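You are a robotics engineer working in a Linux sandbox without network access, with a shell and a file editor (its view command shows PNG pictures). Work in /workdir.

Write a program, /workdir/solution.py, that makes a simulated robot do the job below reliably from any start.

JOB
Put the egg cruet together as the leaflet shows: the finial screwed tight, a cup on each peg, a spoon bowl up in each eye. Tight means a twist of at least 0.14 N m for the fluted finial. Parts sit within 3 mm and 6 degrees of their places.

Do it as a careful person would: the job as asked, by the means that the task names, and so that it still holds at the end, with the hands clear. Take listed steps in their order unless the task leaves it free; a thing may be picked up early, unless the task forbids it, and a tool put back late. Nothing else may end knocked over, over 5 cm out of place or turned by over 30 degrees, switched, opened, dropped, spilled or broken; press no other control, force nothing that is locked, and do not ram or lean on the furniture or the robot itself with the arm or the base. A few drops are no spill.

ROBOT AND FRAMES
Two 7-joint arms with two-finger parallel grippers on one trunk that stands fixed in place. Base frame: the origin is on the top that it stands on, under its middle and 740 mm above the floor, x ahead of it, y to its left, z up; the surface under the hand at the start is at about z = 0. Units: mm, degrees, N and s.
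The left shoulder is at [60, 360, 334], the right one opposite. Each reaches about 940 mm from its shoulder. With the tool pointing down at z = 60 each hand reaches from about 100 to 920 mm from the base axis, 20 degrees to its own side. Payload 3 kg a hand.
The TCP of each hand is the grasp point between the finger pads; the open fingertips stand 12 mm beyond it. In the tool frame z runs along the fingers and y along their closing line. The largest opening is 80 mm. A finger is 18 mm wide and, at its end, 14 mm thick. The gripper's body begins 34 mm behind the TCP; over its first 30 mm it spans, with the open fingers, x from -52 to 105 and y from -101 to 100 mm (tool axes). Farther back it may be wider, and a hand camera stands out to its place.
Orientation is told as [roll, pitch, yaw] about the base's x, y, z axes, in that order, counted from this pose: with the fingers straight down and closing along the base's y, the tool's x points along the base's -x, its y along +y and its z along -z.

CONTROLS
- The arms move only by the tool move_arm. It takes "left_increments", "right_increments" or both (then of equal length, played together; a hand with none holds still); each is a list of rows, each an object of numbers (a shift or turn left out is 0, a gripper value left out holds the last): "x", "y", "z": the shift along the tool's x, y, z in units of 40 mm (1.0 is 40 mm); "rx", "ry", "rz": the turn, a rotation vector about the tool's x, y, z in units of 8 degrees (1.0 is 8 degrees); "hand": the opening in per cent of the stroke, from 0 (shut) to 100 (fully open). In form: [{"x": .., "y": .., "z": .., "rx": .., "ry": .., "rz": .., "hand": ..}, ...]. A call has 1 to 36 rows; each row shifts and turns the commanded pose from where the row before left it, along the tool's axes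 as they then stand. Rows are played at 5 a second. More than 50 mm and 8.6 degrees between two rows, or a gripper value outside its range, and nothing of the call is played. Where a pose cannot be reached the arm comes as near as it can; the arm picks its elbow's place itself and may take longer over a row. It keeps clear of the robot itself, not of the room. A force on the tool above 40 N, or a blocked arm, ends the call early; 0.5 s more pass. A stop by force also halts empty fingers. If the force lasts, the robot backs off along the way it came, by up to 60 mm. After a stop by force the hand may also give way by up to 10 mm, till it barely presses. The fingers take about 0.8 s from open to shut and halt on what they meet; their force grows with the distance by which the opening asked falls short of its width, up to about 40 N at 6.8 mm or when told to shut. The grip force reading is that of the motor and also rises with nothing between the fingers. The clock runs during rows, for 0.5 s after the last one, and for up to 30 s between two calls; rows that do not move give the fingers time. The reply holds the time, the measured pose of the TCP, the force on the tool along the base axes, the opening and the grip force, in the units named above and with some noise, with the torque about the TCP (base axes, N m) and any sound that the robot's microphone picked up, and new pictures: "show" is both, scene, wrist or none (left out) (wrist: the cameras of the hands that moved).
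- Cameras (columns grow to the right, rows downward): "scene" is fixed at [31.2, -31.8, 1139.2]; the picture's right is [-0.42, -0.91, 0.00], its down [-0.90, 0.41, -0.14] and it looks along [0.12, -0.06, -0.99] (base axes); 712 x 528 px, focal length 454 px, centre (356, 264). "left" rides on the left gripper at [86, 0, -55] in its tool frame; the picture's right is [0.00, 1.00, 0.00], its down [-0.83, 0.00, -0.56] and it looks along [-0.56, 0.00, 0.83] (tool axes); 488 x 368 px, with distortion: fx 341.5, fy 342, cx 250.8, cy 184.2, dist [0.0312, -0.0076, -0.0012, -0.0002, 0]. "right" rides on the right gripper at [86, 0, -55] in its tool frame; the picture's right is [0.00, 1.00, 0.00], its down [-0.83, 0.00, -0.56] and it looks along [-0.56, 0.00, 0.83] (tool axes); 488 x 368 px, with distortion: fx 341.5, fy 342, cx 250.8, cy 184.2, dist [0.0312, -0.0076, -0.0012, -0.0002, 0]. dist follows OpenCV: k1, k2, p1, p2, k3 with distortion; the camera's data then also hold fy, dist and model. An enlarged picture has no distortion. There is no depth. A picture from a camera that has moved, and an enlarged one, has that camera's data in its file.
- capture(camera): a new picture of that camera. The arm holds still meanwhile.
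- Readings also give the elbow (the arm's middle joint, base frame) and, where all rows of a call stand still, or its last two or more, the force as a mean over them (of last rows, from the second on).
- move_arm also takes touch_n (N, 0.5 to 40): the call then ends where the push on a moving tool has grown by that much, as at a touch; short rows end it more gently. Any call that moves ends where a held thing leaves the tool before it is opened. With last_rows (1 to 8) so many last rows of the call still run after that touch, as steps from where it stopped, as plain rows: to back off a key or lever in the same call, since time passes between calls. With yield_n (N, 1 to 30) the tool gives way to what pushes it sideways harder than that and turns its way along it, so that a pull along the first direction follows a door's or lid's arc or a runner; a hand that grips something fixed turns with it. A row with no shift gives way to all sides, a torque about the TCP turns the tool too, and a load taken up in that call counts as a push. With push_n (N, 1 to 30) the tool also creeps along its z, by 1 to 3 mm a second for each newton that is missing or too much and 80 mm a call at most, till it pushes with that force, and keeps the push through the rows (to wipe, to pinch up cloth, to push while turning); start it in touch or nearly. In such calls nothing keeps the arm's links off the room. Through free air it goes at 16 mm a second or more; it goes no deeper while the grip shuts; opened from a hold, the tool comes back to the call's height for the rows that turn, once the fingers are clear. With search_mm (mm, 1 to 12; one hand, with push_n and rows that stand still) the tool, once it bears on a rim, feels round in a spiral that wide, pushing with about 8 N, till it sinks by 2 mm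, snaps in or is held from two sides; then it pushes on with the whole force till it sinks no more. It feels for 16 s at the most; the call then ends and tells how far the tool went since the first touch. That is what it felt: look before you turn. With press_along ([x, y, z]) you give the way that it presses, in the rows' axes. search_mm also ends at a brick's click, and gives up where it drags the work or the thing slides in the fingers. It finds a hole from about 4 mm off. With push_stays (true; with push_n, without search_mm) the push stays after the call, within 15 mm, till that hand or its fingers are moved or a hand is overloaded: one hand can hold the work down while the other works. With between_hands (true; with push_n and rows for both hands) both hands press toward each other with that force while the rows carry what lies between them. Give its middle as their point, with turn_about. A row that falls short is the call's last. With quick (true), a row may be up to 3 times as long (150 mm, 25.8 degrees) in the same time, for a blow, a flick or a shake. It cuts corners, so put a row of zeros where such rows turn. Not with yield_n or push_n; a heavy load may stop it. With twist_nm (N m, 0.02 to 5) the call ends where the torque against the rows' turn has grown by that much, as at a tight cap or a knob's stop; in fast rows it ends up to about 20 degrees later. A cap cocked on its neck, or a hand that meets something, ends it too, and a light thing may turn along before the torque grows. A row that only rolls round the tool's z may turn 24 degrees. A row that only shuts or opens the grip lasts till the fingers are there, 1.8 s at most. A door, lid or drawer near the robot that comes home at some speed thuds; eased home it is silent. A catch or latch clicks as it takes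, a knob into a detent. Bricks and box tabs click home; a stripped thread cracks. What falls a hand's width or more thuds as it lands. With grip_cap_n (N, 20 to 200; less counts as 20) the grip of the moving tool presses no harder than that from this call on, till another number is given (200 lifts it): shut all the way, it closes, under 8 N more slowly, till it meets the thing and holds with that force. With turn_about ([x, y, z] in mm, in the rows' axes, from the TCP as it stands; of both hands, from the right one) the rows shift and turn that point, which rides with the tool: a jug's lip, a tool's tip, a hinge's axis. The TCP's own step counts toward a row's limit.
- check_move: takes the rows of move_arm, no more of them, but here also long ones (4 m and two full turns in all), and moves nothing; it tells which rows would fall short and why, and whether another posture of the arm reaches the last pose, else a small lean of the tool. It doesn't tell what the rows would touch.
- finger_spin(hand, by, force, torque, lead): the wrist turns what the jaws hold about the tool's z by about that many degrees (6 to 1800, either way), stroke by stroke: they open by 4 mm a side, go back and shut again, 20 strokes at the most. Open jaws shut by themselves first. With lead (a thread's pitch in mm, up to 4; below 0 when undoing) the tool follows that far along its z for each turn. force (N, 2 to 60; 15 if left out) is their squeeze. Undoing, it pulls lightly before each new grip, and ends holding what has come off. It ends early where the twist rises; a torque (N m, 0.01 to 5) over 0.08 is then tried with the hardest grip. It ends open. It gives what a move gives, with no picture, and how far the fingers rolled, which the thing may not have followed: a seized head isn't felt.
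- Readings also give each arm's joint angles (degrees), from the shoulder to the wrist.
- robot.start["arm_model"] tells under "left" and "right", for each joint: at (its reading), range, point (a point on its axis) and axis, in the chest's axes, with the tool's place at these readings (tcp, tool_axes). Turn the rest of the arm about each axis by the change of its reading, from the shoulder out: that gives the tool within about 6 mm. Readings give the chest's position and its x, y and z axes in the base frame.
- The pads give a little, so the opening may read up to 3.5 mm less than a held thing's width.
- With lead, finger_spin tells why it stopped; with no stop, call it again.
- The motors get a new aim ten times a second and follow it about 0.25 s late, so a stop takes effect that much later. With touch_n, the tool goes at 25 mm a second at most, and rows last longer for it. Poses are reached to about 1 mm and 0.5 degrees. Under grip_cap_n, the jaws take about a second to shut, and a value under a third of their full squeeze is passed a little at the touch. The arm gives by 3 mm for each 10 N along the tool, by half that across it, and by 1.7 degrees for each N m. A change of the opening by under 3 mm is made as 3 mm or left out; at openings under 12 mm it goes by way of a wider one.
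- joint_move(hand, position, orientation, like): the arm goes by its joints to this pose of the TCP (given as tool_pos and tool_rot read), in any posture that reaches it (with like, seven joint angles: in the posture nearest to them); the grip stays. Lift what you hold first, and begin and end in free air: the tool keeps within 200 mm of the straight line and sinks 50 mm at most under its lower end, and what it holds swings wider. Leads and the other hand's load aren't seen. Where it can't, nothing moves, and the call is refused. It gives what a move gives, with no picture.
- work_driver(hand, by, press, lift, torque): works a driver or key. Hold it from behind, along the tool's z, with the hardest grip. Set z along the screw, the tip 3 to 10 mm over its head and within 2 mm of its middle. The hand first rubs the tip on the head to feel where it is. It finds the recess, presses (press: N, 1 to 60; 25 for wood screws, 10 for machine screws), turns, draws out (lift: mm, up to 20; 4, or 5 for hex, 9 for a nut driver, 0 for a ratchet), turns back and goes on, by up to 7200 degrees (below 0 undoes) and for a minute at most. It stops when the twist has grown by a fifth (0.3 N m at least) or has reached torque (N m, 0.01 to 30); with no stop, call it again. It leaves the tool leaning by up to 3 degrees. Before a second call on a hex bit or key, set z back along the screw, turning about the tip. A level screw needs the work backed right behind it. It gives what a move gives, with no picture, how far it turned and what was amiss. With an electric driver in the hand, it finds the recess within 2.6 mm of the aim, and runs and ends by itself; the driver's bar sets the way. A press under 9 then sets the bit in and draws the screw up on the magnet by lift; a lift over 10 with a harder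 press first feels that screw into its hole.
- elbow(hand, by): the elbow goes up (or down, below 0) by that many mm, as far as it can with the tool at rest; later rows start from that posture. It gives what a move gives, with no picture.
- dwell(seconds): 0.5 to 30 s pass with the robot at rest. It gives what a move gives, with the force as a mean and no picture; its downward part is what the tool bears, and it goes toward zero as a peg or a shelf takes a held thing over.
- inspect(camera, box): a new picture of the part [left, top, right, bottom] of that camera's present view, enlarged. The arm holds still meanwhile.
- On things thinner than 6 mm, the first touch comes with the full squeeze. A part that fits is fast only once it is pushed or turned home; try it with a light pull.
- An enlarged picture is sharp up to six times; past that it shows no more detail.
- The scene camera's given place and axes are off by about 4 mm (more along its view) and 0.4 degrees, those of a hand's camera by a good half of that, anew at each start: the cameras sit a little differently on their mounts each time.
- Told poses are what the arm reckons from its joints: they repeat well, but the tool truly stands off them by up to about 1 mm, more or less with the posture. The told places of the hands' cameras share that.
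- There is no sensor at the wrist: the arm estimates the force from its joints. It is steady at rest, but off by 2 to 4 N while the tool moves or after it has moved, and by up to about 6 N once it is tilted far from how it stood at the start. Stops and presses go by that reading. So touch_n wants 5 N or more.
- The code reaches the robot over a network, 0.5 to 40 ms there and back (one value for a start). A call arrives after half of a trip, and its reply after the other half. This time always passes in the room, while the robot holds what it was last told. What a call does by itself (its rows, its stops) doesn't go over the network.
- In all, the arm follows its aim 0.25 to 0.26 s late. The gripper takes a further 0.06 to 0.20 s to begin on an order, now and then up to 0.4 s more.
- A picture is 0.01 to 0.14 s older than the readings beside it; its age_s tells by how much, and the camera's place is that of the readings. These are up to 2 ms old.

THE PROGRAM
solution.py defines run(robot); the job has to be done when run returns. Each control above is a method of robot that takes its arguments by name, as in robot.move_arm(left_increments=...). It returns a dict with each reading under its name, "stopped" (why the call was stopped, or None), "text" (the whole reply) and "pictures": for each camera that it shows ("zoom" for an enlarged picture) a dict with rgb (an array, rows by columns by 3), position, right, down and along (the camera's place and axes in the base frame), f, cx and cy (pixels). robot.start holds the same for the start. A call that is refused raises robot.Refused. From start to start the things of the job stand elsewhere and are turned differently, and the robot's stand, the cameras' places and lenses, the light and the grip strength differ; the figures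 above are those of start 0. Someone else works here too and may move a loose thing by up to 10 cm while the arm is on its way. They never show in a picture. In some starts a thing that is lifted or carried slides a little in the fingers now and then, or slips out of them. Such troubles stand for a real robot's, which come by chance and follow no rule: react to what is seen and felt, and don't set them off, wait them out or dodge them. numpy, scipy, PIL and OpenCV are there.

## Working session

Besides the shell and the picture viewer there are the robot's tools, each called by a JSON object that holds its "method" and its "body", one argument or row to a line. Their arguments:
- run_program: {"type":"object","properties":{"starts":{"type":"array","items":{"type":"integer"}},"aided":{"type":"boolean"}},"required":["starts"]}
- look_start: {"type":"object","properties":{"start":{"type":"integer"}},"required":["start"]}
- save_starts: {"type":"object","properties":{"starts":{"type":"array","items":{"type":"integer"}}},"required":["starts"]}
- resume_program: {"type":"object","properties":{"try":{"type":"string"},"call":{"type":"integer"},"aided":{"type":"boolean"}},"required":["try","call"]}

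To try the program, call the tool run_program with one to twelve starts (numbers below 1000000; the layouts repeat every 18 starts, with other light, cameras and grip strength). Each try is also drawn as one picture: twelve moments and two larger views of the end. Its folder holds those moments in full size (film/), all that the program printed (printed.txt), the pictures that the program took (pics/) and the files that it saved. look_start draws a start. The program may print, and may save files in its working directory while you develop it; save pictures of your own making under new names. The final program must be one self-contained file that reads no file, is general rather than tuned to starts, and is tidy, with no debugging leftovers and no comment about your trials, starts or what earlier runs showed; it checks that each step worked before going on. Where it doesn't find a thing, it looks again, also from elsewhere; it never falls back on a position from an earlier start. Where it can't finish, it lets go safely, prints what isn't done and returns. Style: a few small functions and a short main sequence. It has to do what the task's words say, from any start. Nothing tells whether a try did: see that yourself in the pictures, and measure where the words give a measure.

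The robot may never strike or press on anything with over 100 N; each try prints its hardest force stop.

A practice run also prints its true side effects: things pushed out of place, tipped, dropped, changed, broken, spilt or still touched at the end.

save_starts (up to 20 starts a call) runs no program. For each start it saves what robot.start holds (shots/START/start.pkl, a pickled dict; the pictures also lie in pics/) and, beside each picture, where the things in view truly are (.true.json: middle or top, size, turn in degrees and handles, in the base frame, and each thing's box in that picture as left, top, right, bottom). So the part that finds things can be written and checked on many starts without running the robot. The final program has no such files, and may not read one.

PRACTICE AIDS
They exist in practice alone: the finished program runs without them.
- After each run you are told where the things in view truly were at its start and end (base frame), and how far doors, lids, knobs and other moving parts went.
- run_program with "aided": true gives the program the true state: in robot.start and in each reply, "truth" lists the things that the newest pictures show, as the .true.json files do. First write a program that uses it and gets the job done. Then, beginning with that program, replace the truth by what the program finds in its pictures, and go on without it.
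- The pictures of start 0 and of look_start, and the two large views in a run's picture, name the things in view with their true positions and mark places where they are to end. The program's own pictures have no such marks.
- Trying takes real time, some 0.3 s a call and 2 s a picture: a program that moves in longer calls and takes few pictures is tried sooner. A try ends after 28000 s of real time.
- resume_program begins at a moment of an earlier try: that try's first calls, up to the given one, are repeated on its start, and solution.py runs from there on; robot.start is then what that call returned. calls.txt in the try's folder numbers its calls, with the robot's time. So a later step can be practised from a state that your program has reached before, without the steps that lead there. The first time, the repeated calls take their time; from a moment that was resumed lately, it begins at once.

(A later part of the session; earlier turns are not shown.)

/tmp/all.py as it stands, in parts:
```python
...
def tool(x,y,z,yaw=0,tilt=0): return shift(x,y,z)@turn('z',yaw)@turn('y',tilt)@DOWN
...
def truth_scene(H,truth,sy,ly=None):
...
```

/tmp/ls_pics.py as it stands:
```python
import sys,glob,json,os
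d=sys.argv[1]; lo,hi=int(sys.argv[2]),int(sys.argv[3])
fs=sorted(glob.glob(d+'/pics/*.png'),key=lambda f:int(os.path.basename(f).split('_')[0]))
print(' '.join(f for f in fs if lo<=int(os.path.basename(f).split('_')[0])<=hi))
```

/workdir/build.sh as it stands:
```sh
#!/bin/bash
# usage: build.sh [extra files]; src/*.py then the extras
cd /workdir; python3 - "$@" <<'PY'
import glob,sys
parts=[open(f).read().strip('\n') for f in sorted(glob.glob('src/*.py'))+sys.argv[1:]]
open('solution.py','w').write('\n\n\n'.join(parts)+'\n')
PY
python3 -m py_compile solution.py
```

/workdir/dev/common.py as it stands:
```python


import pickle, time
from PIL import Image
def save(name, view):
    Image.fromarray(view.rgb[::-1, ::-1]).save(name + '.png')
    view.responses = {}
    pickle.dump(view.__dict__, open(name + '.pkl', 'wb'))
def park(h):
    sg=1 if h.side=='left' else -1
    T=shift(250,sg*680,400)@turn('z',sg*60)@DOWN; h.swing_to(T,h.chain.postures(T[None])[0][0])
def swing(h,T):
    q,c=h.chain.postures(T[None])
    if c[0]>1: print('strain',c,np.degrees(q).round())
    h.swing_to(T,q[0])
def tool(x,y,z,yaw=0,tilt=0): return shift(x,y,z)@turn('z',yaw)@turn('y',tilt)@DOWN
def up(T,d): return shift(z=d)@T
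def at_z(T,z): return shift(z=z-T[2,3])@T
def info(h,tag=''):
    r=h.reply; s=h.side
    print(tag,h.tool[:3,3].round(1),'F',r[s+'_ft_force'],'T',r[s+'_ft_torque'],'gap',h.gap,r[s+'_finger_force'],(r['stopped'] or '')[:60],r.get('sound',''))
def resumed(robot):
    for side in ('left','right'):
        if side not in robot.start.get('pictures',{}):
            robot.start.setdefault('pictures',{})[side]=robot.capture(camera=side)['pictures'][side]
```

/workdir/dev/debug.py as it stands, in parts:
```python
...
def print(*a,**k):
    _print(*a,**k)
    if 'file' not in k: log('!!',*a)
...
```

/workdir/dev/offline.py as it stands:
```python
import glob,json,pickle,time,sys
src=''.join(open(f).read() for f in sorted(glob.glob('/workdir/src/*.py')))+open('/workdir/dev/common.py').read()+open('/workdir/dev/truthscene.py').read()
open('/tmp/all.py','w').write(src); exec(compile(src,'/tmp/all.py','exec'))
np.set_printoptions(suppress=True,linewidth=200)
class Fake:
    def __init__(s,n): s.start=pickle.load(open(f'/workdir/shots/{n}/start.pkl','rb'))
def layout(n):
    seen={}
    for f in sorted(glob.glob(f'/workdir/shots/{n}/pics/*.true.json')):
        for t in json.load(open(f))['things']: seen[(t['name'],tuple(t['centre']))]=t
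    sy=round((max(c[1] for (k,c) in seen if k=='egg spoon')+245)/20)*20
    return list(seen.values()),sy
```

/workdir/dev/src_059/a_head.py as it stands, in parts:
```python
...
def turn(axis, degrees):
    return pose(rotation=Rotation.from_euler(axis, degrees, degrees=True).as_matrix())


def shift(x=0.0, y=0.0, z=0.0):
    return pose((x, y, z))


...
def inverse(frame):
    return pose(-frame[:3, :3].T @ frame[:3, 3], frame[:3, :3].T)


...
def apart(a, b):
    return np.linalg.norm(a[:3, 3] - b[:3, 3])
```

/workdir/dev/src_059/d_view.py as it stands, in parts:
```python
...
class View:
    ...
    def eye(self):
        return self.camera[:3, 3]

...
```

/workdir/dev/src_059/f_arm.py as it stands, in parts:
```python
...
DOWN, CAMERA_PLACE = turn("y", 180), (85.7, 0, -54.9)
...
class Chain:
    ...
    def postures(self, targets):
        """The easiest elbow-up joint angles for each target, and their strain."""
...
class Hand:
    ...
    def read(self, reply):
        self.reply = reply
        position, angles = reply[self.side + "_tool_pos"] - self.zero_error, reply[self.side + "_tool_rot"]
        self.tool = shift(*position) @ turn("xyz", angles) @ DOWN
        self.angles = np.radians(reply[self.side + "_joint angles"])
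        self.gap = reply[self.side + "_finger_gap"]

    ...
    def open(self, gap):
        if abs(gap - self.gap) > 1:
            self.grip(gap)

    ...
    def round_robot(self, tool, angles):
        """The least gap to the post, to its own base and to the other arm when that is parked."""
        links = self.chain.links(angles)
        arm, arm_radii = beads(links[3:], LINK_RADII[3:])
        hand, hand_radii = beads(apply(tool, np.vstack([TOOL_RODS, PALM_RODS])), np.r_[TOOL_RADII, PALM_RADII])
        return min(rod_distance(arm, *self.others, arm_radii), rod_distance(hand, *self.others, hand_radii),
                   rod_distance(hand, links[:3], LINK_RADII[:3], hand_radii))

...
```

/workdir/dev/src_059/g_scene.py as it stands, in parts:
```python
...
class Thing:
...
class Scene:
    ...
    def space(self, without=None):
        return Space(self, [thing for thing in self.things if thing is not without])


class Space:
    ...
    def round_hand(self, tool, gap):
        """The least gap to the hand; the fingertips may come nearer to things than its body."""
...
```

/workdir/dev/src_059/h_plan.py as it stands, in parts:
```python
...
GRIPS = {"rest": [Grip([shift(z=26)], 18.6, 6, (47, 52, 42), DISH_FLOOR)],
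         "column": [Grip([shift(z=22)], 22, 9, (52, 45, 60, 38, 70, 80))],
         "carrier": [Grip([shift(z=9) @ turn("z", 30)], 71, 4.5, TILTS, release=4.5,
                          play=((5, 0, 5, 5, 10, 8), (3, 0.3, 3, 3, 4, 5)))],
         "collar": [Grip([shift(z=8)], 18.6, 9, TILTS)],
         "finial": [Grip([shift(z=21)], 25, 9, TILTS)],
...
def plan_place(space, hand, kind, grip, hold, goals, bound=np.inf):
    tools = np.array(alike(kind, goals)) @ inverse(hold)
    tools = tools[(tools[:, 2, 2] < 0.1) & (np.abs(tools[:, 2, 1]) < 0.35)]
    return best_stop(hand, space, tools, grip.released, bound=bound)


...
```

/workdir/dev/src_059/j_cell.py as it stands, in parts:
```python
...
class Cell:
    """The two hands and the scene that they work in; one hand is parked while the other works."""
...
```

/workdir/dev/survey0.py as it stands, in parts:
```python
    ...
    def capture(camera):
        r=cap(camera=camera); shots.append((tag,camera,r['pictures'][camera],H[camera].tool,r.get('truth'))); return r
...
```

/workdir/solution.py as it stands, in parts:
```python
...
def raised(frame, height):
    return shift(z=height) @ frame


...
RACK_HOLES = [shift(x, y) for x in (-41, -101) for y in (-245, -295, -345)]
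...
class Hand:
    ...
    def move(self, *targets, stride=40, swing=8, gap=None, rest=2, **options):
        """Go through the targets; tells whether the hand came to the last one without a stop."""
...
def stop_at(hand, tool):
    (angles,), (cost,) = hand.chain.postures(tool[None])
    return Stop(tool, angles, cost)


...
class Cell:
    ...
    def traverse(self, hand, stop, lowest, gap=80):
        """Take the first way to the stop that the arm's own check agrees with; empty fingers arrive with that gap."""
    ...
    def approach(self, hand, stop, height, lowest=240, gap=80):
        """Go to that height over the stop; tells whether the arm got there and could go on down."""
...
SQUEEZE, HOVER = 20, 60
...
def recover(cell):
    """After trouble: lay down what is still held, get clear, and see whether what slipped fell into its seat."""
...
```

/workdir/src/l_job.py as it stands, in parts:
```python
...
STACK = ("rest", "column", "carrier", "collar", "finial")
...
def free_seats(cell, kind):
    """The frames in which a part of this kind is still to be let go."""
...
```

View /workdir/runs/060_start322/film.png

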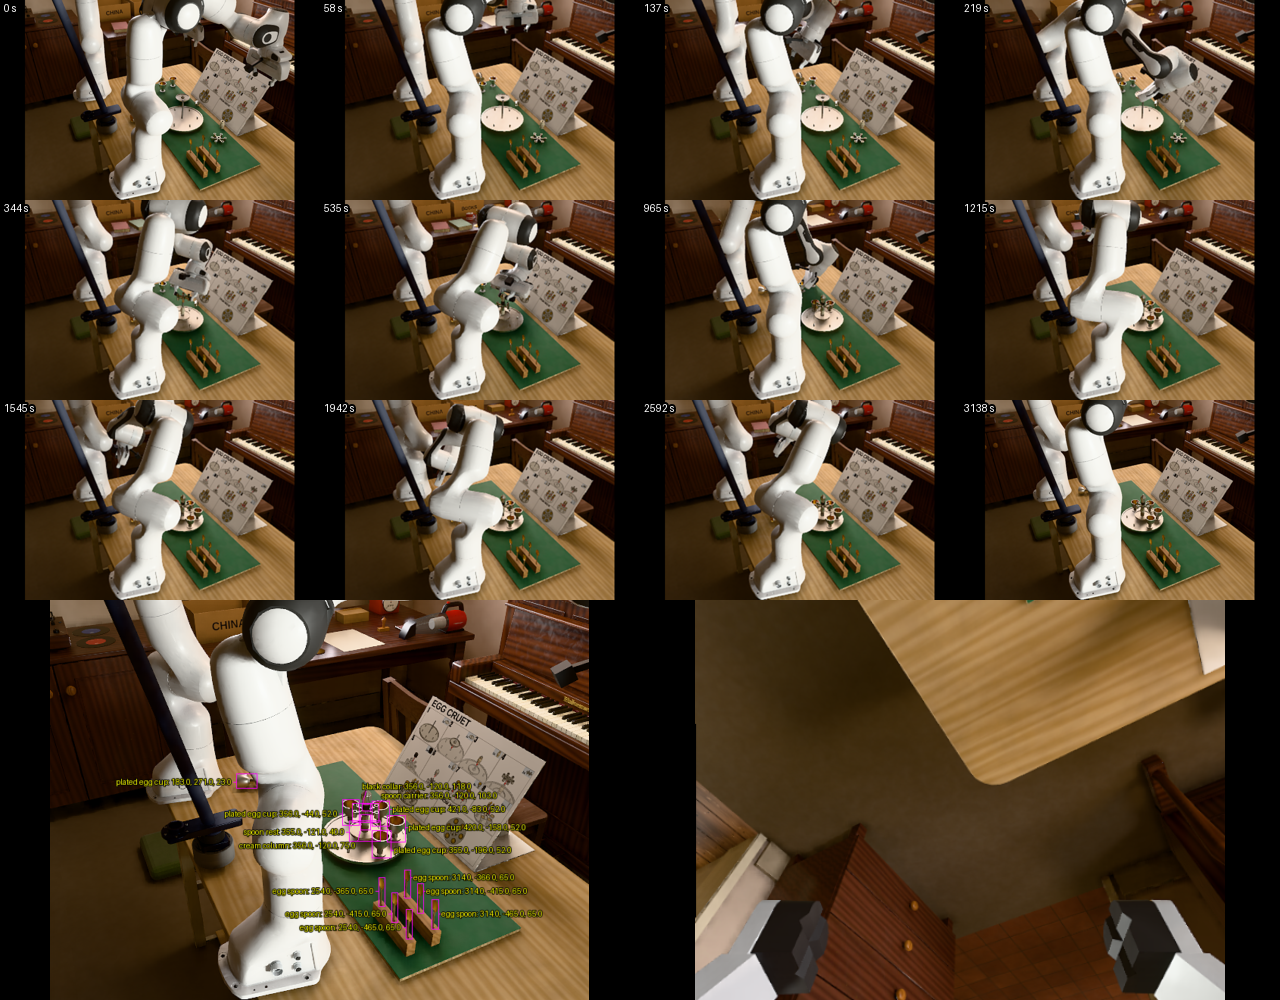

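```bash
cd /workdir; ls dev; ls runs | grep 053; ls runs/053*; head -c 1800 runs/053*/printed.txt; echo; cat dev/data.py; cat dev/mc.py; nproc
```

```text
common.py
data.py
debug.py
drop.py
fine.py
hang.py
lay.py
layout.py
m3.py
mc.py
mech1.py
mech2.py
miss.py
offline.py
probe237.py
reach.py
resume.py
slide.py
solution_050.py
solution_052.py
solution_057.py
solution_059.py
src_057
src_059
sub.py
survey0.py
survey1.py
swing.py
truthscene.py
053_start237
calls.txt
film.png
printed.txt
solution.py
parking 0 [-28. -13.  -2. 106.  -0.  87.   0.]
-20  | 38: no['59.0'] m-20 | 45: no['43.0'] m-8 | 52: no['28.0'] m5 | 58: no['14.0'] m12
-10  | 38: no['57.0'] m-18 | 45: no['43.0'] m-7 | 52: no['32.0'] m5 | 58: no['32.0'] m15
0  | 38: no['55.0'] m-14 | 45: no['43.0'] m-5 | 52: no['43.0'] m5 | 58: no['43.0'] m14
10  | 38: no['53.0'] m-10 | 45: no['54.0'] m-3 | 52: no['55.0'] m5 | 58: no['55.0'] m13
20  | 38: no['61.0'] m-13 | 45: no['63.0'] m-8 | 52: no['63.0'] m-4 | 58: no['63.0'] m-1
30  | 38: no['7.0'] m-28 | 45: no['70.0'] m-23 | 52: no['68.0'] m-19 | 58: no['58.0'] m-16
right hand would fall short: row 2, 3, 4 (row 2: the arm is stretched; short by 58.0 mm and 0.0 degrees; no clear posture reaches the last pose from here)
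100  | -20: no['62.0'] m-40 | -30: no['57.0'] m4
110  | -20: no['45.0'] m-36 | -30: no['46.0'] m-38
120  | -20: no['46.0'] m-23 | -30: no['34.0'] m-18
130  | -20: no['46.0'] m5 | -30: no['32.0'] m-22
140  | -20: no['43.0'] m1 | -30: no['28.0'] m14
150  | -20: no['42.0'] m-4 | -30: no['28.0'] m0
160  | -20: no['45.0'] m-8 | -30: no['32.0'] m-4
170  | -20: no['46.0'] m-11 | -30: no['34.0'] m-7
180  | -20: no['46.0'] m-14 | -30: no['56.0'] m-10
right hand would fall short: row 4 (row 4: the arm would meet the other arm; short by 56.0 mm and 0.0 degrees; no clear posture reaches the last pose from here)
parking 1 [-12. -10.  14. 102.   2.  88.   2.]
-20  | 38: no['59.0'] m-20 | 45: no['43.0'] m-8 | 52: no['28.0'] m5 | 58: no['14.0'] m12
-10  | 38: no['57.0'] m-18 | 45: no['43.0'] m-7 | 52: no['32.0'] m5 | 58: no['32.0'] m15
0  | 38: no['55.0'] m-14 | 45: no['43.0'] m-5 | 52: no['43.0'] m5 | 58: no['43.0'] m14
10  | 38: no['53.0'] m-10 | 45: no['54.0'] m-3 | 52: no['55.0'] m5 | 58: no['55.0'] m13
20  | 38: no['61.0'] m-13 | 45: no['63.0'] m-8 | 52: no['6
exec(open('/workdir/dev/offline.py').read())
sys.path.insert(0,'/workdir'); from mont import mont
def surveys(which=None):
    for f in sorted(glob.glob('/workdir/runs/02[12]_start*/survey.pkl')):
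        n=int(f.split('start')[1].split('/')[0])
        if which is None or n in which: yield n,pickle.load(open(f,'rb'))
def mkview(d,shot):
    tag,p,T,q,g=shot; v=View(p,d['err']); v.tool=v.told@inverse(d['mount'])
    for box in corners(finger_boxes(g)): v.block(apply(v.tool,box),0.7*v.scale(v.tool[:3,3]))
    return v
def draw(im,v,shape,frame,col=(0,255,255)):
    pts,_=placed_outline(v,shape,frame)
    for x,y in v.project(pts).round().astype(int):
        if 0<=x<im.shape[1] and 0<=y<im.shape[0]: im[y,x]=col
    return im
def bgr(v): return np.ascontiguousarray(v.rgb[...,::-1])
def pic(path):
    d=json.load(open(path+'.json')); d['rgb']=np.array(Image.open(path+'.png').convert('RGB')); return d
def saved(path):
    d,frames=pickle.load(open(path,'rb'))
    v=View(dict(rgb=d['rgb'],right=d['told'][:3,0],down=d['told'][:3,1],along=d['told'][:3,2],position=d['told'][:3,3],f=d['focal'][0],fy=d['focal'][1],cx=d['centre'][0]+.5,cy=d['centre'][1]+.5))
    v.camera,v.blocked,v.tool=d['camera'],d['blocked'].copy(),d.get('tool'); return v,frames
def crop(v,c,r,items=(),size=360):
    p=v.project(np.array(c,float)); r=v.scale(np.array(c,float))*r; z=size/(2*r)
    im=cv2.warpAffine(bgr(v),np.array([[z,0,-(p[0]-r)*z],[0,z,-(p[1]-r)*z]]),(size,size),flags=cv2.INTER_CUBIC)
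    for shape,F in items:
        pts,dd=placed_outline(v,shape,F); w=v.nearest_edges(pts,dd,max(1,.3*v.scale(pts.mean(0))))[2]
        for (x,y),ww in zip((v.project(pts)-(p-r))*z,w): cv2.circle(im,(int(x+.5),int(y+.5)),1,(0,255,255) if ww>.4 else (0,0,255),-1)
    return im
# offline: can the planner take a part that fell near where it was picked?  usage: mc.py first last | mc.py seeds a,b,c
exec(open('/workdir/dev/data.py').read())
def desc(T): return '(%d %d %d) yaw %d tilt %d'%(*T[:3,3],heading(np.cross(T[:3,1],UP)),np.degrees(np.arcsin(T[2,0])))
Cell.approach=lambda *a,**k:True
LOGS=[]
def take(cell,plan):
    cell.plan=plan; LOGS.append('%s %s %.1f w%.0f %s'%(plan.thing.kind,plan.hand.side,plan.cost,plan.grip.width,desc(plan.pick.tool)))
def set_down(cell,hand,frames):
    t=cell.plan.thing; t.frame=cell.plan.place.tool@cell.plan.hold
    if t.kind=='rest' and t.lies: t.frame=shift(*t.middle[:2],9)
if os.path.exists('/workdir/dev/mc_extra.py') if (os:=__import__('os')) else 0: exec(open('/workdir/dev/mc_extra.py').read())
Cell.search=Cell.survey=Cell.look_over=lambda *a:None
TILT={'cup':[83]*7+[0,180],'rest':[0,180],'column':[90,90,0],'collar':[90,0],'finial':[130],'carrier':[0]}
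def case(seed):
    rng=np.random.default_rng(seed); n=seed%18
    cell=Cell(Fake(n)); truth,sy=layout(n); sc=cell.scene=truth_scene(None,truth,sy)
    uniq=[]
    for t in sc.things:
        if not any(u.kind==t.kind and apart(u.frame,t.frame)<15 for u in uniq): uniq.append(t)
    sc.things=uniq
    order=STACK+('cup',); loose=sc.loose(*order); part=loose[rng.integers(len(loose))]; kind=part.kind; done=order[:order.index(kind)]
    sc.things=[t for t in sc.things if t.kind not in done]
    for k in done:
        t=Thing(k,np.eye(4)); sc.things.append(t); t.frame=t.seat=free_seats(cell,k)[0]
    if kind=='cup':
        cups=sorted(sc.loose('cup'),key=lambda thing:(not thing.lies,-round(thing.middle[0]/30),-thing.middle[1]))
        for c in cups[:cups.index(part)]: s=free_seats(cell,'cup'); c.frame=c.seat=s[rng.integers(len(s))]
    home=part.middle.copy(); toward=unit(np.array([355,sy,0])-home*[1,1,0])
    for _ in range(500):
        p=home*[1,1,0]+np.r_[rng.normal(0,28,2),0]+toward*rng.uniform(0,40); tilt=rng.choice(TILT[kind]); yaw=rng.uniform(0,360)
        part.frame=shift(*p[:2],sc.floor(p))@turn('z',yaw)@resting(kind,tilt); pts=apply(part.frame,part.shape.skin)
        if np.ptp(sc.floor(pts))>0 or sc.space(part).tree.query(pts)[0].min()<2.5 or (pts[:,0]>528).any() and (np.abs(pts[:,1]-sy)<212).any(): continue
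        if min(np.hypot(pts[:,0]-x,pts[:,1]-y).min()-r for x,y,r in((0,0,62),(60,360,100),(60,-360,100)))>0: break
    sc.strayed={kind}
    return cell,part,'%d L%d %s %s tilt %d yaw %d'%(seed,n,kind,p[:2].round(),tilt,yaw)
if __name__=='__main__' and len(sys.argv)>1:
  for seed in (map(int,sys.argv[2].split(',')) if sys.argv[1]=='seeds' else range(int(sys.argv[1]),int(sys.argv[2]))):
    cell,part,text=case(seed); LOGS.clear(); t0=time.time(); ok=False
    try:
        for _ in range(7):
            goal=fetch(cell,part.kind); t=cell.plan.thing; t.frame=t.seat=min(free_seats(cell,t.kind),key=lambda s:apart(s,goal))
            if t is part: ok=True; break
    except Trouble as e: LOGS.append(str(e))
    print('OK ' if ok else 'BAD',text,'%.0fs'%(time.time()-t0),' | '.join(LOGS[-3:]),flush=True)
2
```

```bash
cd /workdir; tail -40 runs/053*/solution.py; for r in runs/*; do s=${r##*start}; s=${s%%_*}; if [ $((s % 18)) -eq 13 ] 2>/dev/null; then echo "== $r"; cut -c1-110 $r/printed.txt | head -6; fi; done 2>/dev/null | tail -50
```

```text
def run(robot):
    cell = Cell(robot)
    steps = {"finding the parts": partial(persist, cell, Cell.set_up),
             **{f"placing the {kind}": partial(fill, cell, kind) for kind in STACK},
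             "tightening the finial": partial(persist, cell, tighten),
             **{f"placing the {kind}s": partial(fill, cell, kind) for kind in ("cup", "spoon")}}
    try:
        for name in list(steps):
            steps[name]()
            del steps[name]
    except Exception as trouble:
        print(f"Giving up: {trouble}. Not done: {', '.join(steps)}.")
    get_clear(cell)


# ---- dev only: which poses beside the left base does the controller accept?
import re
def run(robot):
    cell=Cell(robot); L,R=cell.hands
    for pk,parking in enumerate((L.parking, shift(560,330,520)@turn('z',0)@DOWN, shift(60,850,520)@turn('z',90)@DOWN)):
        L.parking=parking
        cell.park(R); cell.traverse(L,stop_at(L,parking),380)
        print('parking',pk,np.degrees(L.angles).round())
        R.others=np.vstack([POST_RODS,L.chain.links(L.angles)]),R.others[1]
        for yaws,tilts in (((-20,-10,0,10,20,30),(38,45,52,58)),((100,110,120,130,140,150,160,170,180),(-20,-30))):
            mid=shift(300,200,330)@turn('z',yaws[len(yaws)//2])@turn('y',tilts[1])@DOWN
            cell.active=R; cell.traverse(R,stop_at(R,mid),330)
            for yaw in yaws:
                s=''
                for tilt in tilts:
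                    T=shift(143,294,16)@turn('z',yaw)@turn('y',tilt)@DOWN
                    way=[shift(110,-40,200)@T,shift(110,-40,60)@T,shift(50,-20,40)@T,T]
                    t=robot.check_move(right_increments=R.rows(way,400,60))['text']
                    a=R.chain.postures(T[None])[0][0]
                    s+=' | %d: %s m%.0f'%(tilt,'OK' if 'fall short' not in t else 'no'+str(re.findall(r'([\d.]+) mm',t)[:2]),R.round_robot(T,a))
                print(yaw,s)
            print(t)
    cell.park(R)
Trying anew: no loose cup was found
== runs/035_start85
Trying anew: the finial is not seen in its place
Trying anew: no loose finial was found
Trying anew: no loose finial was found
Trying anew: no loose finial was found
Trying anew: no loose finial was found
Trying anew: no loose finial was found
== runs/036_start103
Trying anew: the carrier is not in the fingers (opening 0.0 mm)
== runs/040_start139
Trying anew: the left hand did not get through: out of reach
== runs/042_start157
Trying anew: the carrier is not in the fingers (opening 56.6 mm)
Trying anew: the right hand did not get through: stopped in row 5 (right hand): the held thing left the tool; 
Trying anew: the cup could not be taken
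Trying anew: the cup could not be taken
Trying anew: the cup could not be taken
Trying anew: the cup could not be taken
== runs/045_start175
Trying anew: test drop
Trying anew: test drop
Trying anew: test drop
Trying anew: test drop
Trying anew: no loose finial was found
Trying anew: no loose finial was found
== runs/049_start211
Trying anew: the carrier is not where it was seen
Trying anew: the left hand did not get through: out of reach
== runs/050_start229
Trying anew: the collar is not where it was seen
== runs/051_start229
== runs/054_start265
Trying anew: test: lay it down
Trying anew: test: lay it down
Trying anew: the column is not where it was seen
Trying anew: the carrier is not in the fingers (opening 0.0 mm)
Trying anew: test: lay it down
Trying anew: test: lay it down
== runs/057_start283
Trying anew: the cup is not in the fingers (opening 0.0 mm)
== runs/060_start319
Trying anew: the rest is not in the fingers (opening 8.7 mm)
Trying anew: the left hand did not get through: stopped in row 5 (left hand): the held thing left the tool; th
Trying anew: the cup is not where it was seen
Trying anew: the left hand did not get through: out of reach
Trying anew: the cup could not be taken
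Trying anew: the cup could not be taken
== runs/060_start337
Trying anew: the left hand did not get through: out of reach
```

```bash
cd /workdir; for r in 040_start139 049_start211 051_start229 042_start157; do echo "== $r"; grep -nE "refused|choose_plan (none|cup)|!!|\* " runs/$r/log.txt | grep -v spoon | cut -c1-190 | tail -22; done; cat dev/offline.py dev/truthscene.py
```

```text
== 040_start139
67:[412 838s] choose_plan cup [429. 380.  36.] left cost 0.1 | (431 379 60) yaw -15 tilt 44 -> (422 -58 76) yaw -44 tilt 45 cpu 0
74:[446 887s] choose_plan cup [407. 240.  36.] left cost 0.2 | (408 239 60) yaw -15 tilt 44 -> (422 17 76) yaw 0 tilt 45 cpu 0
81:[484 945s] choose_plan cup [334. 247.  36.] right cost 0.3 | (335 247 60) yaw 14 tilt 38 -> (356 56 76) yaw 60 tilt 38 cpu 1
89:[518 994s] choose_plan cup [174.  94.  27.] right cost 0.4 | (175 94 51) yaw 15 tilt 44 -> (289 19 76) yaw 120 tilt 45 cpu 1
96:[545 1034s] choose_plan none cpu 5
97:[545 1034s] choose_plan none cpu 4
99:[549 1067s] choose_plan none cpu 4
100:[549 1067s] choose_plan none cpu 4
102:[565 1118s] approach refused left (26 191 50) yaw -164 tilt 51 cpu 2
103:[575 1118s] approach refused left (30 190 50) yaw -29 tilt 51 cpu 1
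104:[582 1118s] approach refused left (25 191 50) yaw -179 tilt 59 cpu 2
105:[592 1118s] approach refused left (30 191 50) yaw -14 tilt 60 cpu 1
106:[599 1118s] approach refused left (25 191 50) yaw -164 tilt 59 cpu 2
107:[610 1168s] choose_plan cup [ 28. 192.  27.] left cost 28.6 | (30 190 50) yaw 150 tilt -51 -> (289 -59 76) yaw 60 tilt -52 cpu 40
109:[614 1172s]   * move_arm reach  [30.8, 190.1, 108.6] F [-0.8, 0.4, 1.6] gap 58.6
110:[614 1172s] !! Trying anew: the left hand did not get through: out of reach
111:[622 1189s] choose_plan none cpu 4
112:[622 1189s] choose_plan none cpu 4
114:[626 1221s] choose_plan none cpu 5
115:[626 1221s] choose_plan none cpu 5
117:[641 1285s] choose_plan cup [ 30. 193.  27.] right cost 15.0 | (31 191 50) yaw -30 tilt 59 -> (288 -58 76) yaw -164 tilt 60 cpu 6
122:[661 1320s]   * move_arm row 6 (right hand): changed by as much as was asked;   [288.5, -58.6, 74.3] F [4.5, -0.9, 1.0] gap 41.8
== 049_start211
35:[241 469s] !! Trying anew: the carrier is not where it was seen
43:[296 582s]   * move_arm row 13 (right hand): changed by as much as was asked;   [356.3, -19.2, 110.6] F [0.7, -2.5, 1.9] gap 70.7
60:[406 886s]   * finger_spin the twist at the wrist rose to the torque asked for  [354.6, -20.0, 148.7] F [-0.3, -1.2, 0.0] gap 39.9
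65:[424 914s] choose_plan cup [576. 399.  19.] left cost 0.1 | (588 418 28) yaw -120 tilt -24 -> (361 -98 76) yaw -30 tilt 59 cpu 0
72:[457 964s] choose_plan cup [428. 379.  36.] left cost 0.1 | (430 377 60) yaw -15 tilt 44 -> (421 -59 76) yaw -45 tilt 44 cpu 0
79:[487 1006s] choose_plan cup [407. 239.  36.] left cost 0.2 | (408 238 60) yaw -15 tilt 45 -> (422 17 76) yaw 0 tilt 44 cpu 0
86:[523 1060s] choose_plan cup [334. 248.  36.] right cost 0.3 | (335 248 60) yaw 14 tilt 37 -> (356 56 76) yaw 59 tilt 37 cpu 1
93:[555 1102s] choose_plan cup [173.  94.  27.] right cost 0.4 | (174 94 51) yaw 15 tilt 44 -> (289 19 76) yaw 119 tilt 44 cpu 1
98:[573 1127s]   * move_arm row 7 (right hand): changed by as much as was asked;   [288.7, 19.7, 75.7] F [-1.2, -1.3, 0.5] gap 41.8
101:[581 1139s] choose_plan none cpu 3
102:[581 1139s] choose_plan none cpu 3
104:[585 1172s] choose_plan none cpu 4
105:[585 1172s] choose_plan none cpu 4
107:[601 1223s] approach refused left (27 191 50) yaw -164 tilt 52 cpu 2
108:[605 1238s]   * move_arm reach  [32.2, 192.2, 118.4] F [1.0, -3.1, 1.3] gap 58.5
109:[605 1238s] !! Trying anew: the left hand did not get through: out of reach
110:[611 1248s] choose_plan none cpu 3
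111:[611 1248s] choose_plan none cpu 3
113:[616 1283s] choose_plan none cpu 3
114:[616 1283s] choose_plan none cpu 3
116:[631 1345s] choose_plan cup [ 29. 192.  27.] right cost 15.2 | (31 190 50) yaw -29 tilt 60 -> (287 -58 76) yaw -165 tilt 59 cpu 4
121:[650 1378s]   * move_arm row 6 (right hand): changed by as much as was asked;   [287.9, -58.5, 74.8] F [-1.8, -0.7, -1.2] gap 41.8
== 051_start229
29:[210 418s]   * move_arm row 21 (left hand): changed by as much as was asked;   [355.1, -21.2, 78.9] F [0.2, 1.6, 2.0] gap 21.3
51:[310 578s]   * move_arm row 4 (left hand): changed by as much as was asked;   [360.4, -26.0, 157.7] F [0.2, -1.7, -0.1] gap 24.4
54:[355 782s]   * finger_spin the twist at the wrist rose to the torque asked for  [354.2, -19.7, 148.7] F [0.3, -0.3, 0.5] gap 40.0
59:[381 832s] choose_plan cup [576. 400.  19.] left cost 0.1 | (587 419 28) yaw -120 tilt -24 -> (359 -98 76) yaw -44 tilt 59 cpu 0
66:[417 891s] choose_plan cup [428. 379.  36.] left cost 0.1 | (429 378 60) yaw -15 tilt 44 -> (420 -57 76) yaw -44 tilt 45 cpu 0
73:[451 942s] choose_plan cup [406. 239.  36.] left cost 0.2 | (408 238 60) yaw -15 tilt 45 -> (421 18 76) yaw 0 tilt 45 cpu 1
80:[486 996s] choose_plan cup [333. 249.  36.] right cost 0.3 | (334 249 60) yaw 15 tilt 38 -> (355 57 76) yaw 60 tilt 38 cpu 1
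88:[517 1036s] choose_plan cup [172.  95.  27.] right cost 0.4 | (174 95 51) yaw 15 tilt 44 -> (288 20 76) yaw 120 tilt 45 cpu 1
95:[544 1076s] choose_plan none cpu 3
96:[544 1076s] choose_plan none cpu 3
98:[548 1109s] choose_plan none cpu 3
99:[548 1109s] choose_plan none cpu 3
101:[564 1159s] approach refused left (25 192 50) yaw -164 tilt 52 cpu 2
102:[571 1182s] choose_plan cup [ 28. 194.  27.] right cost 15.3 | (29 192 50) yaw -29 tilt 60 -> (287 -57 76) yaw -164 tilt 60 cpu 9
107:[591 1218s]   * move_arm row 7 (right hand): changed by as much as was asked;   [287.8, -57.7, 74.9] F [-0.2, -0.5, 0.6] gap 41.9
== 042_start157
216:[786 2234s] choose_plan none cpu 1
218:[790 2261s] choose_plan none cpu 1
219:[790 2261s] choose_plan none cpu 2
221:[794 2293s] choose_plan none cpu 1
222:[794 2293s] choose_plan none cpu 2
224:[798 2326s] choose_plan none cpu 1
225:[798 2326s] choose_plan none cpu 2
227:[802 2358s] choose_plan none cpu 1
228:[802 2358s] choose_plan none cpu 2
230:[802 2358s] !! Trying anew: the cup could not be taken
231:[807 2390s] choose_plan none cpu 1
232:[807 2390s] choose_plan none cpu 2
234:[811 2419s] choose_plan none cpu 1
235:[811 2419s] choose_plan none cpu 2
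237:[815 2450s] choose_plan none cpu 1
238:[815 2450s] choose_plan none cpu 2
240:[819 2482s] choose_plan none cpu 1
241:[819 2482s] choose_plan none cpu 2
243:[823 2512s] choose_plan none cpu 1
244:[823 2512s] choose_plan none cpu 2
246:[827 2542s] choose_plan none cpu 1
247:[827 2542s] choose_plan none cpu 2
import glob,json,pickle,time,sys
src=''.join(open(f).read() for f in sorted(glob.glob('/workdir/src/*.py')))+open('/workdir/dev/common.py').read()+open('/workdir/dev/truthscene.py').read()
open('/tmp/all.py','w').write(src); exec(compile(src,'/tmp/all.py','exec'))
np.set_printoptions(suppress=True,linewidth=200)
class Fake:
    def __init__(s,n): s.start=pickle.load(open(f'/workdir/shots/{n}/start.pkl','rb'))
def layout(n):
    seen={}
    for f in sorted(glob.glob(f'/workdir/shots/{n}/pics/*.true.json')):
        for t in json.load(open(f))['things']: seen[(t['name'],tuple(t['centre']))]=t
    sy=round((max(c[1] for (k,c) in seen if k=='egg spoon')+245)/20)*20
    return list(seen.values()),sy


KINDS={'spoon rest':'rest','cream column':'column','spoon carrier':'carrier','black collar':'collar','fluted finial':'finial','plated egg cup':'cup','egg spoon':'spoon'}
def truth_scene(H,truth,sy,ly=None):
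    sc=Scene()
    sc.things+=[Thing('board',shift(355,sy,9)),Thing('stand',shift(355,sy,9)),Thing('leaflet',shift(531,sy if ly is None else ly,0))]
    sc.things+=[Thing('spoon',shift(355,sy,9)@h) for h in RACK_HOLES]
    for t in truth:
        k=KINDS.get(t['name'])
        if k and k!='spoon':
            c=np.array(t['centre']); hh=SHAPES[k].height
            if t['tilt']<10: F=shift(c[0],c[1],t['foot_top_z'][0])@turn('z',t['yaw']+90)
            else: F=shift(*c)@turn('z',t['yaw']+t.get('off',-90))@turn('y',t['tilt'])@shift(z=-hh/2)
            sc.things.append(Thing(k,F))
    return sc
```

{"method": "save_starts", "body": {
  "starts": [319,322]
}}

```text
shots/319: start.pkl, pics/000_scene.true.json, pics/000_right.true.json, pics/000_left.true.json
shots/322: start.pkl, pics/000_scene.true.json, pics/000_right.true.json, pics/000_left.true.json
```

```bash
cd /workdir; cat > /tmp/m319.py <<'E'
exec(open('/workdir/dev/data.py').read())
cell=Cell(Fake(319)); sy=-20
sc=cell.scene=truth_scene(None,[],sy)
for k in STACK:
    t=Thing(k,np.eye(4)); sc.things.append(t); t.frame=t.seat=free_seats(cell,k)[0]
for s in free_seats(cell,'cup'):
    if apart(s,shift(289,-58,25))>30:
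        t=Thing('cup',s); t.seat=s; sc.things.append(t)
cup=Thing('cup',shift(29,193,0)); sc.things.append(cup)
grip=GRIPS['cup'][0]; goals=free_seats(cell,'cup'); print(len(goals))
sp=sc.space(); after=sc.space(cup)
for hand in cell.hands:
    print(hand.side, hand.chain.shoulder)
    for tilt in (-80,-70,-65,-60,-52,-45,-30,0,30,45,52,56,60,65,70,75,80):
        g=grip.frames[0]@turn('y',tilt)@DOWN@shift(z=-3)
        yaws=np.arange(-180,180,5); T=np.array([cup.frame@turn('z',y)@g for y in yaws])
        A,C=hand.chain.postures(T); out=[]
        for y,t,a,c in zip(yaws,T,A,C):
            if np.isfinite(c):
                m=hand.round_robot(t,a)
                if m>-5: out.append('%d:c%.0f m%.0f h%.0f'%(y,c,m,sp.round_hand(t,grip.open)))
        pl=plan_place(after,hand,'cup',grip,inverse(g),goals)
        print(tilt,'place %.1f'%pl.cost,' | '.join(out))
E
time python3 /tmp/m319.py
```

```text
1
left [ 59.9 360.2 334. ]
-80 place inf -15:c1 m-4 h-46 | -10:c1 m4 h-46 | -5:c1 m12 h-46 | 0:c1 m21 h-46 | 5:c0 m29 h-46 | 10:c0 m29 h-46 | 15:c0 m25 h-46 | 20:c0 m12 h-46 | 25:c0 m-0 h-46 | 140:c0 m3 h-46 | 145:c0 m14 h-46 | 150:c0 m25 h-46 | 155:c0 m26 h-46 | 160:c1 m18 h-46 | 165:c1 m9 h-46 | 170:c1 m1 h-46
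-70 place inf -10:c2 m2 h-30 | -5:c2 m10 h-30 | 0:c1 m19 h-30 | 5:c1 m27 h-30 | 10:c1 m29 h-30 | 15:c1 m23 h-30 | 20:c1 m10 h-30 | 25:c0 m-1 h-30 | 140:c1 m2 h-30 | 145:c1 m12 h-30 | 150:c1 m23 h-30 | 155:c1 m24 h-30 | 160:c2 m16 h-30 | 165:c2 m7 h-30 | 170:c2 m-1 h-30
-65 place 15.7 -10:c3 m1 h-21 | -5:c2 m9 h-21 | 0:c2 m17 h-21 | 5:c2 m26 h-21 | 10:c1 m29 h-21 | 15:c1 m21 h-21 | 20:c1 m9 h-21 | 25:c1 m-2 h-21 | 140:c1 m3 h-21 | 145:c1 m13 h-21 | 150:c2 m23 h-21 | 155:c2 m23 h-21 | 160:c2 m14 h-21 | 165:c2 m6 h-21 | 170:c3 m-2 h-21
-60 place 6.1 -5:c3 m8 h-12 | 0:c3 m16 h-12 | 5:c2 m24 h-12 | 10:c2 m30 h-12 | 15:c2 m19 h-12 | 20:c2 m7 h-12 | 140:c2 m-1 h-12 | 145:c2 m12 h-12 | 150:c2 m24 h-12 | 155:c2 m21 h-12 | 160:c3 m13 h-12 | 165:c3 m5 h-12
-52 place 2.4 10:c3 m22 h3 | 15:c3 m11 h3 | 20:c3 m1 h3 | 145:c3 m4 h3 | 150:c3 m15 h3
-45 place 2.6 
-30 place 1.8 
0 place 3.1 
30 place 0.1 
45 place 0.5 
52 place 2.3 -170:c3 m22 h16 | -165:c3 m11 h16 | -160:c3 m0 h16 | -35:c3 m3 h16 | -30:c3 m10 h16
56 place 4.3 -180:c3 m13 h16 | -175:c3 m21 h16 | -170:c3 m27 h16 | -165:c2 m15 h16 | -160:c2 m3 h16 | -35:c2 m-1 h16 | -30:c3 m7 h16 | -25:c3 m16 h16 | -20:c3 m13 h16
60 place 6.9 -180:c3 m14 h15 | -175:c2 m23 h16 | -170:c2 m31 h15 | -165:c2 m20 h15 | -160:c2 m7 h16 | -35:c2 m-4 h15 | -30:c2 m5 h16 | -25:c2 m15 h15 | -20:c3 m14 h16 | -15:c3 m6 h15 | 170:c3 m-2 h15 | 175:c3 m6 h16
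65 place 9.6 -180:c2 m16 h15 | -175:c2 m24 h15 | -170:c1 m31 h15 | -165:c1 m28 h15 | -160:c1 m14 h15 | -155:c1 m-1 h15 | -30:c2 m3 h15 | -25:c2 m14 h15 | -20:c2 m16 h15 | -15:c2 m8 h15 | -10:c3 m0 h15 | 170:c3 m-0 h15 | 175:c2 m8 h15
70 place inf -180:c1 m17 h15 | -175:c1 m26 h15 | -170:c1 m31 h15 | -165:c1 m27 h15 | -160:c1 m21 h15 | -155:c0 m6 h15 | -30:c1 m3 h15 | -25:c1 m15 h15 | -20:c1 m17 h15 | -15:c2 m9 h15 | -10:c2 m1 h15 | 170:c2 m1 h15 | 175:c2 m9 h15
75 place inf -180:c1 m18 h11 | -175:c1 m27 h11 | -170:c1 m31 h11 | -165:c0 m27 h11 | -160:c0 m24 h11 | -155:c0 m14 h11 | -150:c0 m-2 h11 | -30:c1 m4 h11 | -25:c1 m16 h11 | -20:c1 m18 h11 | -15:c1 m10 h11 | -10:c2 m2 h11 | 170:c2 m2 h11 | 175:c1 m10 h11
80 place inf -180:c1 m19 h6 | -175:c0 m28 h6 | -170:c0 m31 h6 | -165:c0 m27 h6 | -160:c0 m24 h6 | -155:c0 m19 h6 | -150:c0 m5 h6 | -30:c0 m6 h6 | -25:c0 m18 h6 | -20:c1 m19 h6 | -15:c1 m11 h6 | -10:c1 m2 h6 | 170:c1 m2 h6 | 175:c1 m11 h6
right [  59.9 -359.8  334. ]
-80 place inf 140:c1 m3 h-46 | 145:c1 m5 h-46 | 150:c1 m6 h-46 | 155:c1 m6 h-46 | 160:c1 m6 h-46 | 165:c1 m6 h-46 | 170:c1 m1 h-46
-70 place inf 140:c1 m2 h-30 | 145:c1 m4 h-30 | 150:c1 m4 h-30 | 155:c1 m3 h-30 | 160:c1 m3 h-30 | 165:c1 m2 h-30 | 170:c1 m-1 h-30
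-65 place 14.9 145:c1 m5 h-21 | 150:c1 m4 h-21 | 155:c1 m3 h-21 | 160:c1 m2 h-21 | 165:c1 m1 h-21 | 170:c1 m-2 h-21
-60 place 3.4 145:c1 m-1 h-12 | 150:c1 m5 h-12 | 155:c1 m3 h-12 | 160:c1 m2 h-12 | 165:c1 m0 h-12 | 170:c1 m-3 h-12
-52 place 3.4 160:c1 m-2 h3 | 165:c1 m1 h3
-45 place 3.9 
-30 place 2.1 
0 place 4.3 
30 place 1.2 
45 place 1.8 
52 place 2.7 -20:c1 m-2 h16 | -15:c1 m1 h16 | -10:c0 m-3 h16
56 place 2.8 -30:c1 m-3 h16 | -25:c1 m2 h16 | -20:c1 m2 h16 | -15:c1 m0 h16 | -10:c0 m-2 h16
60 place 2.9 -35:c1 m-4 h15 | -30:c1 m5 h16 | -25:c1 m3 h15 | -20:c1 m2 h16 | -15:c1 m0 h15 | -10:c1 m-2 h15
65 place 4.5 -30:c1 m3 h15 | -25:c1 m3 h15 | -20:c1 m2 h15 | -15:c1 m1 h15 | -10:c1 m-1 h15
70 place 6.4 -30:c1 m3 h15 | -25:c1 m3 h15 | -20:c1 m3 h15 | -15:c1 m2 h15 | -10:c1 m1 h15
75 place 8.2 -30:c1 m4 h11 | -25:c1 m4 h11 | -20:c1 m4 h11 | -15:c1 m4 h11 | -10:c1 m2 h11
80 place 10.2 -30:c1 m6 h6 | -25:c1 m6 h6 | -20:c1 m7 h6 | -15:c1 m6 h6 | -10:c1 m2 h6
real	0m9.397s
user	0m9.296s
sys	0m0.116s
```

```bash
cd /workdir; python3 /tmp/ls_pics.py runs/060_start322/pics 540 640 | cut -c1-200 | head -40
```

```text
(no output)
```

```bash
cd /workdir; ls -tr runs/060_start322/pics | grep zoom.*png | tail -8; cat > dev/probe319.py <<'E'
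# ---- dev only: which ways to the cup between post and base does the controller accept?
import re
def run(robot):
    cell=Cell(robot); L,R=cell.hands; sc=cell.scene; sy=-20
    sc.things+=[Thing('board',shift(355,sy,9)),Thing('stand',shift(355,sy,9)),Thing('leaflet',shift(531,sy,0))]
    sc.things+=[Thing('spoon',shift(355,sy,9)@h) for h in RACK_HOLES]
    cup=Thing('cup',shift(29,193,0)); sc.things+=[cup,Thing('cup',shift(174,94,0))]
    texts=[]; cm=robot.check_move
    def check(**k):
        r=cm(**k); texts.append((len(list(k.values())[0]),r['text'])); return r
    robot.check_move=check
    grip=GRIPS['cup'][0]
    for hand,yaw,tilt in ((L,-170,60),(L,-170,52),(L,-175,60),(L,-165,60),(L,-22,60),(L,-22,52),(L,10,-52),(L,150,-52)):
        T=cup.frame@turn('z',yaw)@grip.frames[0]@turn('y',tilt)@DOWN@shift(z=-3); st=stop_at(hand,T); texts.clear()
        print('==',hand.side,yaw,tilt,'cost %.1f m %.0f'%(st.cost,hand.round_robot(T,st.angles)),np.degrees(st.angles).round())
        try:
            ok=cell.approach(hand,st,HOVER,gap=grip.open)
            if ok:
                ok=hand.move(T,stride=20,touch_n=9); print('  down',ok,hand.reply['stopped'],hand.tool[:3,3].round(),np.degrees(hand.angles).round())
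                hand.move(raised(hand.tool,60),stride=20)
        except Trouble as e:
            print('  trouble',e,hand.tool[:3,3].round(),np.degrees(hand.angles).round(),re.findall(r'[^\n]*out of reach[^\n]*',hand.reply['text'])); recover(cell)
        for n,t in texts[:1]+texts[1:][-2:]: print('  ',n,t[:200])
        print('  checks',len(texts))
        try: cell.traverse(hand,stop_at(hand,shift(330,200,380)@DOWN),330)
        except Trouble as e: print('  stuck',e)
E
./build.sh dev/probe319.py; cp solution.py /tmp/probe.py
```

```text
094_zoom.png
093_zoom.png
092_zoom.png
091_zoom.png
085_zoom.png
084_zoom.png
072_zoom.png
071_zoom.png
```

{"method": "resume_program", "body": {
  "try": "060_start319",
  "call": 0,
  "aided": true
}}

```text
refused: call: 1 to 897 in that try
```

```bash
cd /workdir; python3 - <<'E'
s=open('dev/probe319.py').read()
s=s.replace("def run(robot):\n","def run(robot):\n    for side in ('left','right'):\n        if side not in robot.start.get('pictures',{}):\n            robot.start.setdefault('pictures',{})[side]=robot.capture(camera=side)['pictures'][side]\n")
open('dev/probe319.py','w').write(s)
E
./build.sh dev/probe319.py; ls runs/060_start322/pics | grep zoom.*png | sort -n | tail -8
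```

```text
786_zoom.png
818_zoom.png
937_zoom.png
944_zoom.png
949_zoom.png
954_zoom.png
1030_zoom.png
1089_zoom.png
```

{"method": "resume_program", "body": {
  "try": "060_start319",
  "call": 1,
  "aided": true
}}

```text
start 319: the program ran to its end; ended at 41 s after 95 calls; force stops 0; side effects: none; picture: runs/062_start319/film.png
truly, at the start (base frame, mm): spoon rest middle [450.0, 140.0, 24.0], turned -90.0 degrees; cream column middle [328.0, 162.0, 29.0], turned 162.0 degrees; spoon carrier middle [463.0, -214.0, 17.0], turned 31.0 degrees; black collar middle [286.0, 371.0, 16.0], turned -107.0 degrees; egg spoon middle [254.0, -265.0, 65.0], turned -90.0 degrees; plated egg cup middle [29.0, 193.0, 27.0], turned 80.0 degrees; egg spoon middle [254.0, -315.0, 65.0], turned -90.0 degrees; plated egg cup middle [333.0, 248.0, 36.0], turned -72.0 degrees; egg spoon middle [254.0, -365.0, 65.0], turned -90.0 degrees; plated egg cup middle [428.0, 379.0, 36.0], turned 168.0 degrees; egg spoon middle [314.0, -266.0, 65.0], turned -90.0 degrees; plated egg cup middle [406.0, 239.0, 36.0], turned -171.0 degrees; egg spoon middle [314.0, -315.0, 65.0], turned -90.0 degrees; plated egg cup middle [576.0, 400.0, 19.0], turned -48.0 degrees; egg spoon middle [314.0, -365.0, 65.0], turned -90.0 degrees; fluted finial middle [381.0, -178.0, 22.0], turned 63.0 degrees
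truly, at the end (base frame, mm): spoon rest middle [450.0, 140.0, 24.0], turned -90.0 degrees; cream column middle [328.0, 162.0, 29.0], turned 162.0 degrees; spoon carrier middle [463.0, -214.0, 17.0], turned 31.0 degrees; black collar middle [286.0, 371.0, 16.0], turned -107.0 degrees; egg spoon middle [254.0, -265.0, 65.0], turned -90.0 degrees; plated egg cup middle [29.0, 193.0, 27.0], turned 80.0 degrees; egg spoon middle [254.0, -315.0, 65.0], turned -90.0 degrees; plated egg cup middle [333.0, 248.0, 36.0], turned -72.0 degrees; egg spoon middle [254.0, -365.0, 65.0], turned -90.0 degrees; plated egg cup middle [428.0, 379.0, 36.0], turned 168.0 degrees; egg spoon middle [314.0, -266.0, 65.0], turned -90.0 degrees; plated egg cup middle [406.0, 239.0, 36.0], turned -171.0 degrees; egg spoon middle [314.0, -315.0, 65.0], turned -90.0 degrees; plated egg cup middle [576.0, 400.0, 19.0], turned -48.0 degrees; egg spoon middle [314.0, -365.0, 65.0], turned -90.0 degrees; fluted finial middle [381.0, -178.0, 22.0], turned 63.0 degrees
 by
   15 left hand would fall short: row 14, 15 (row 14: the arm would meet the robot's body; short by 16.0 mm and 0.0 degrees; no clear posture reaches the last pose from here; it does with the tool turned by
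   24 left hand would fall short: row 23, 24 (row 23: the arm would meet the robot's body; short by 14.0 mm and 0.0 degrees; no clear posture reaches the last pose from here; it does with the tool turned by
  checks 10
== left -22 52 cost inf m 6 [  36.   -0.   46.  174.   49.   37. -209.]
   24 left hand would fall short: row 23, 24 (row 23: joint 2, 7 at its end (1 is at the shoulder); short by 37.0 mm and 23.0 degrees; no clear posture reaches the last pose from here; it does with the tool
   27 left hand would fall short: row 23, 24, 25, 26, 27 (row 23: joint 2, 7 at its end (1 is at the shoulder); short by 12.0 mm and 16.0 degrees; no clear posture reaches the last pose from here; it does w
   28 left hand would fall short: row 24, 25, 26, 27, 28 (row 24: joint 2, 7 at its end (1 is at the shoulder); short by 21.0 mm and 16.0 degrees; no clear posture reaches the last pose from here; it does w
  checks 10
== left 10 -52 cost 3.3 m 22 [ 126.   11.    1.  168.  -42.   53. -181.]
   20 left hand would fall short: row 16, 17, 18, 19, 20 (row 16: the arm would meet the robot's body; short by 46.0 mm and 15.0 degrees; another posture of the arm reaches the last pose)
   26 left hand would fall short: row 23, 24, 25, 26 (row 23: joint 2, 7 at its end (1 is at the shoulder); short by 44.0 mm and 37.0 degrees; another posture of the arm reaches the last pose)
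   27 left hand would fall short: row 24, 25, 26, 27 (row 24: joint 2, 7 at its end (1 is at the shoulder); short by 43.0 mm and 35.0 degrees; another posture of the arm reaches the last pose)
  checks 7
== left 150 -52 cost 3.4 m 15 [  75.   11.   -2.  168.   43.   53. -179.]
   23 left hand would fall short: row 23 (row 23: the arm would meet the robot's body; short by 11.0 mm and 0.0 degrees; no clear posture reaches the last pose from here; it does with the tool turned by [8.
   22 left hand would fall short: row 22 (row 22: the arm would meet the robot's body; short by 11.0 mm and 0.0 degrees; no clear posture reaches the last pose from here; it does with the tool turned by [8.
   15 left hand would fall short: row 15 (row 15: the arm would meet the robot's body; short by 11.0 mm and 0.0 degrees; no clear posture reaches the last pose from here; it does with the tool turned by [8.
  checks 10
```

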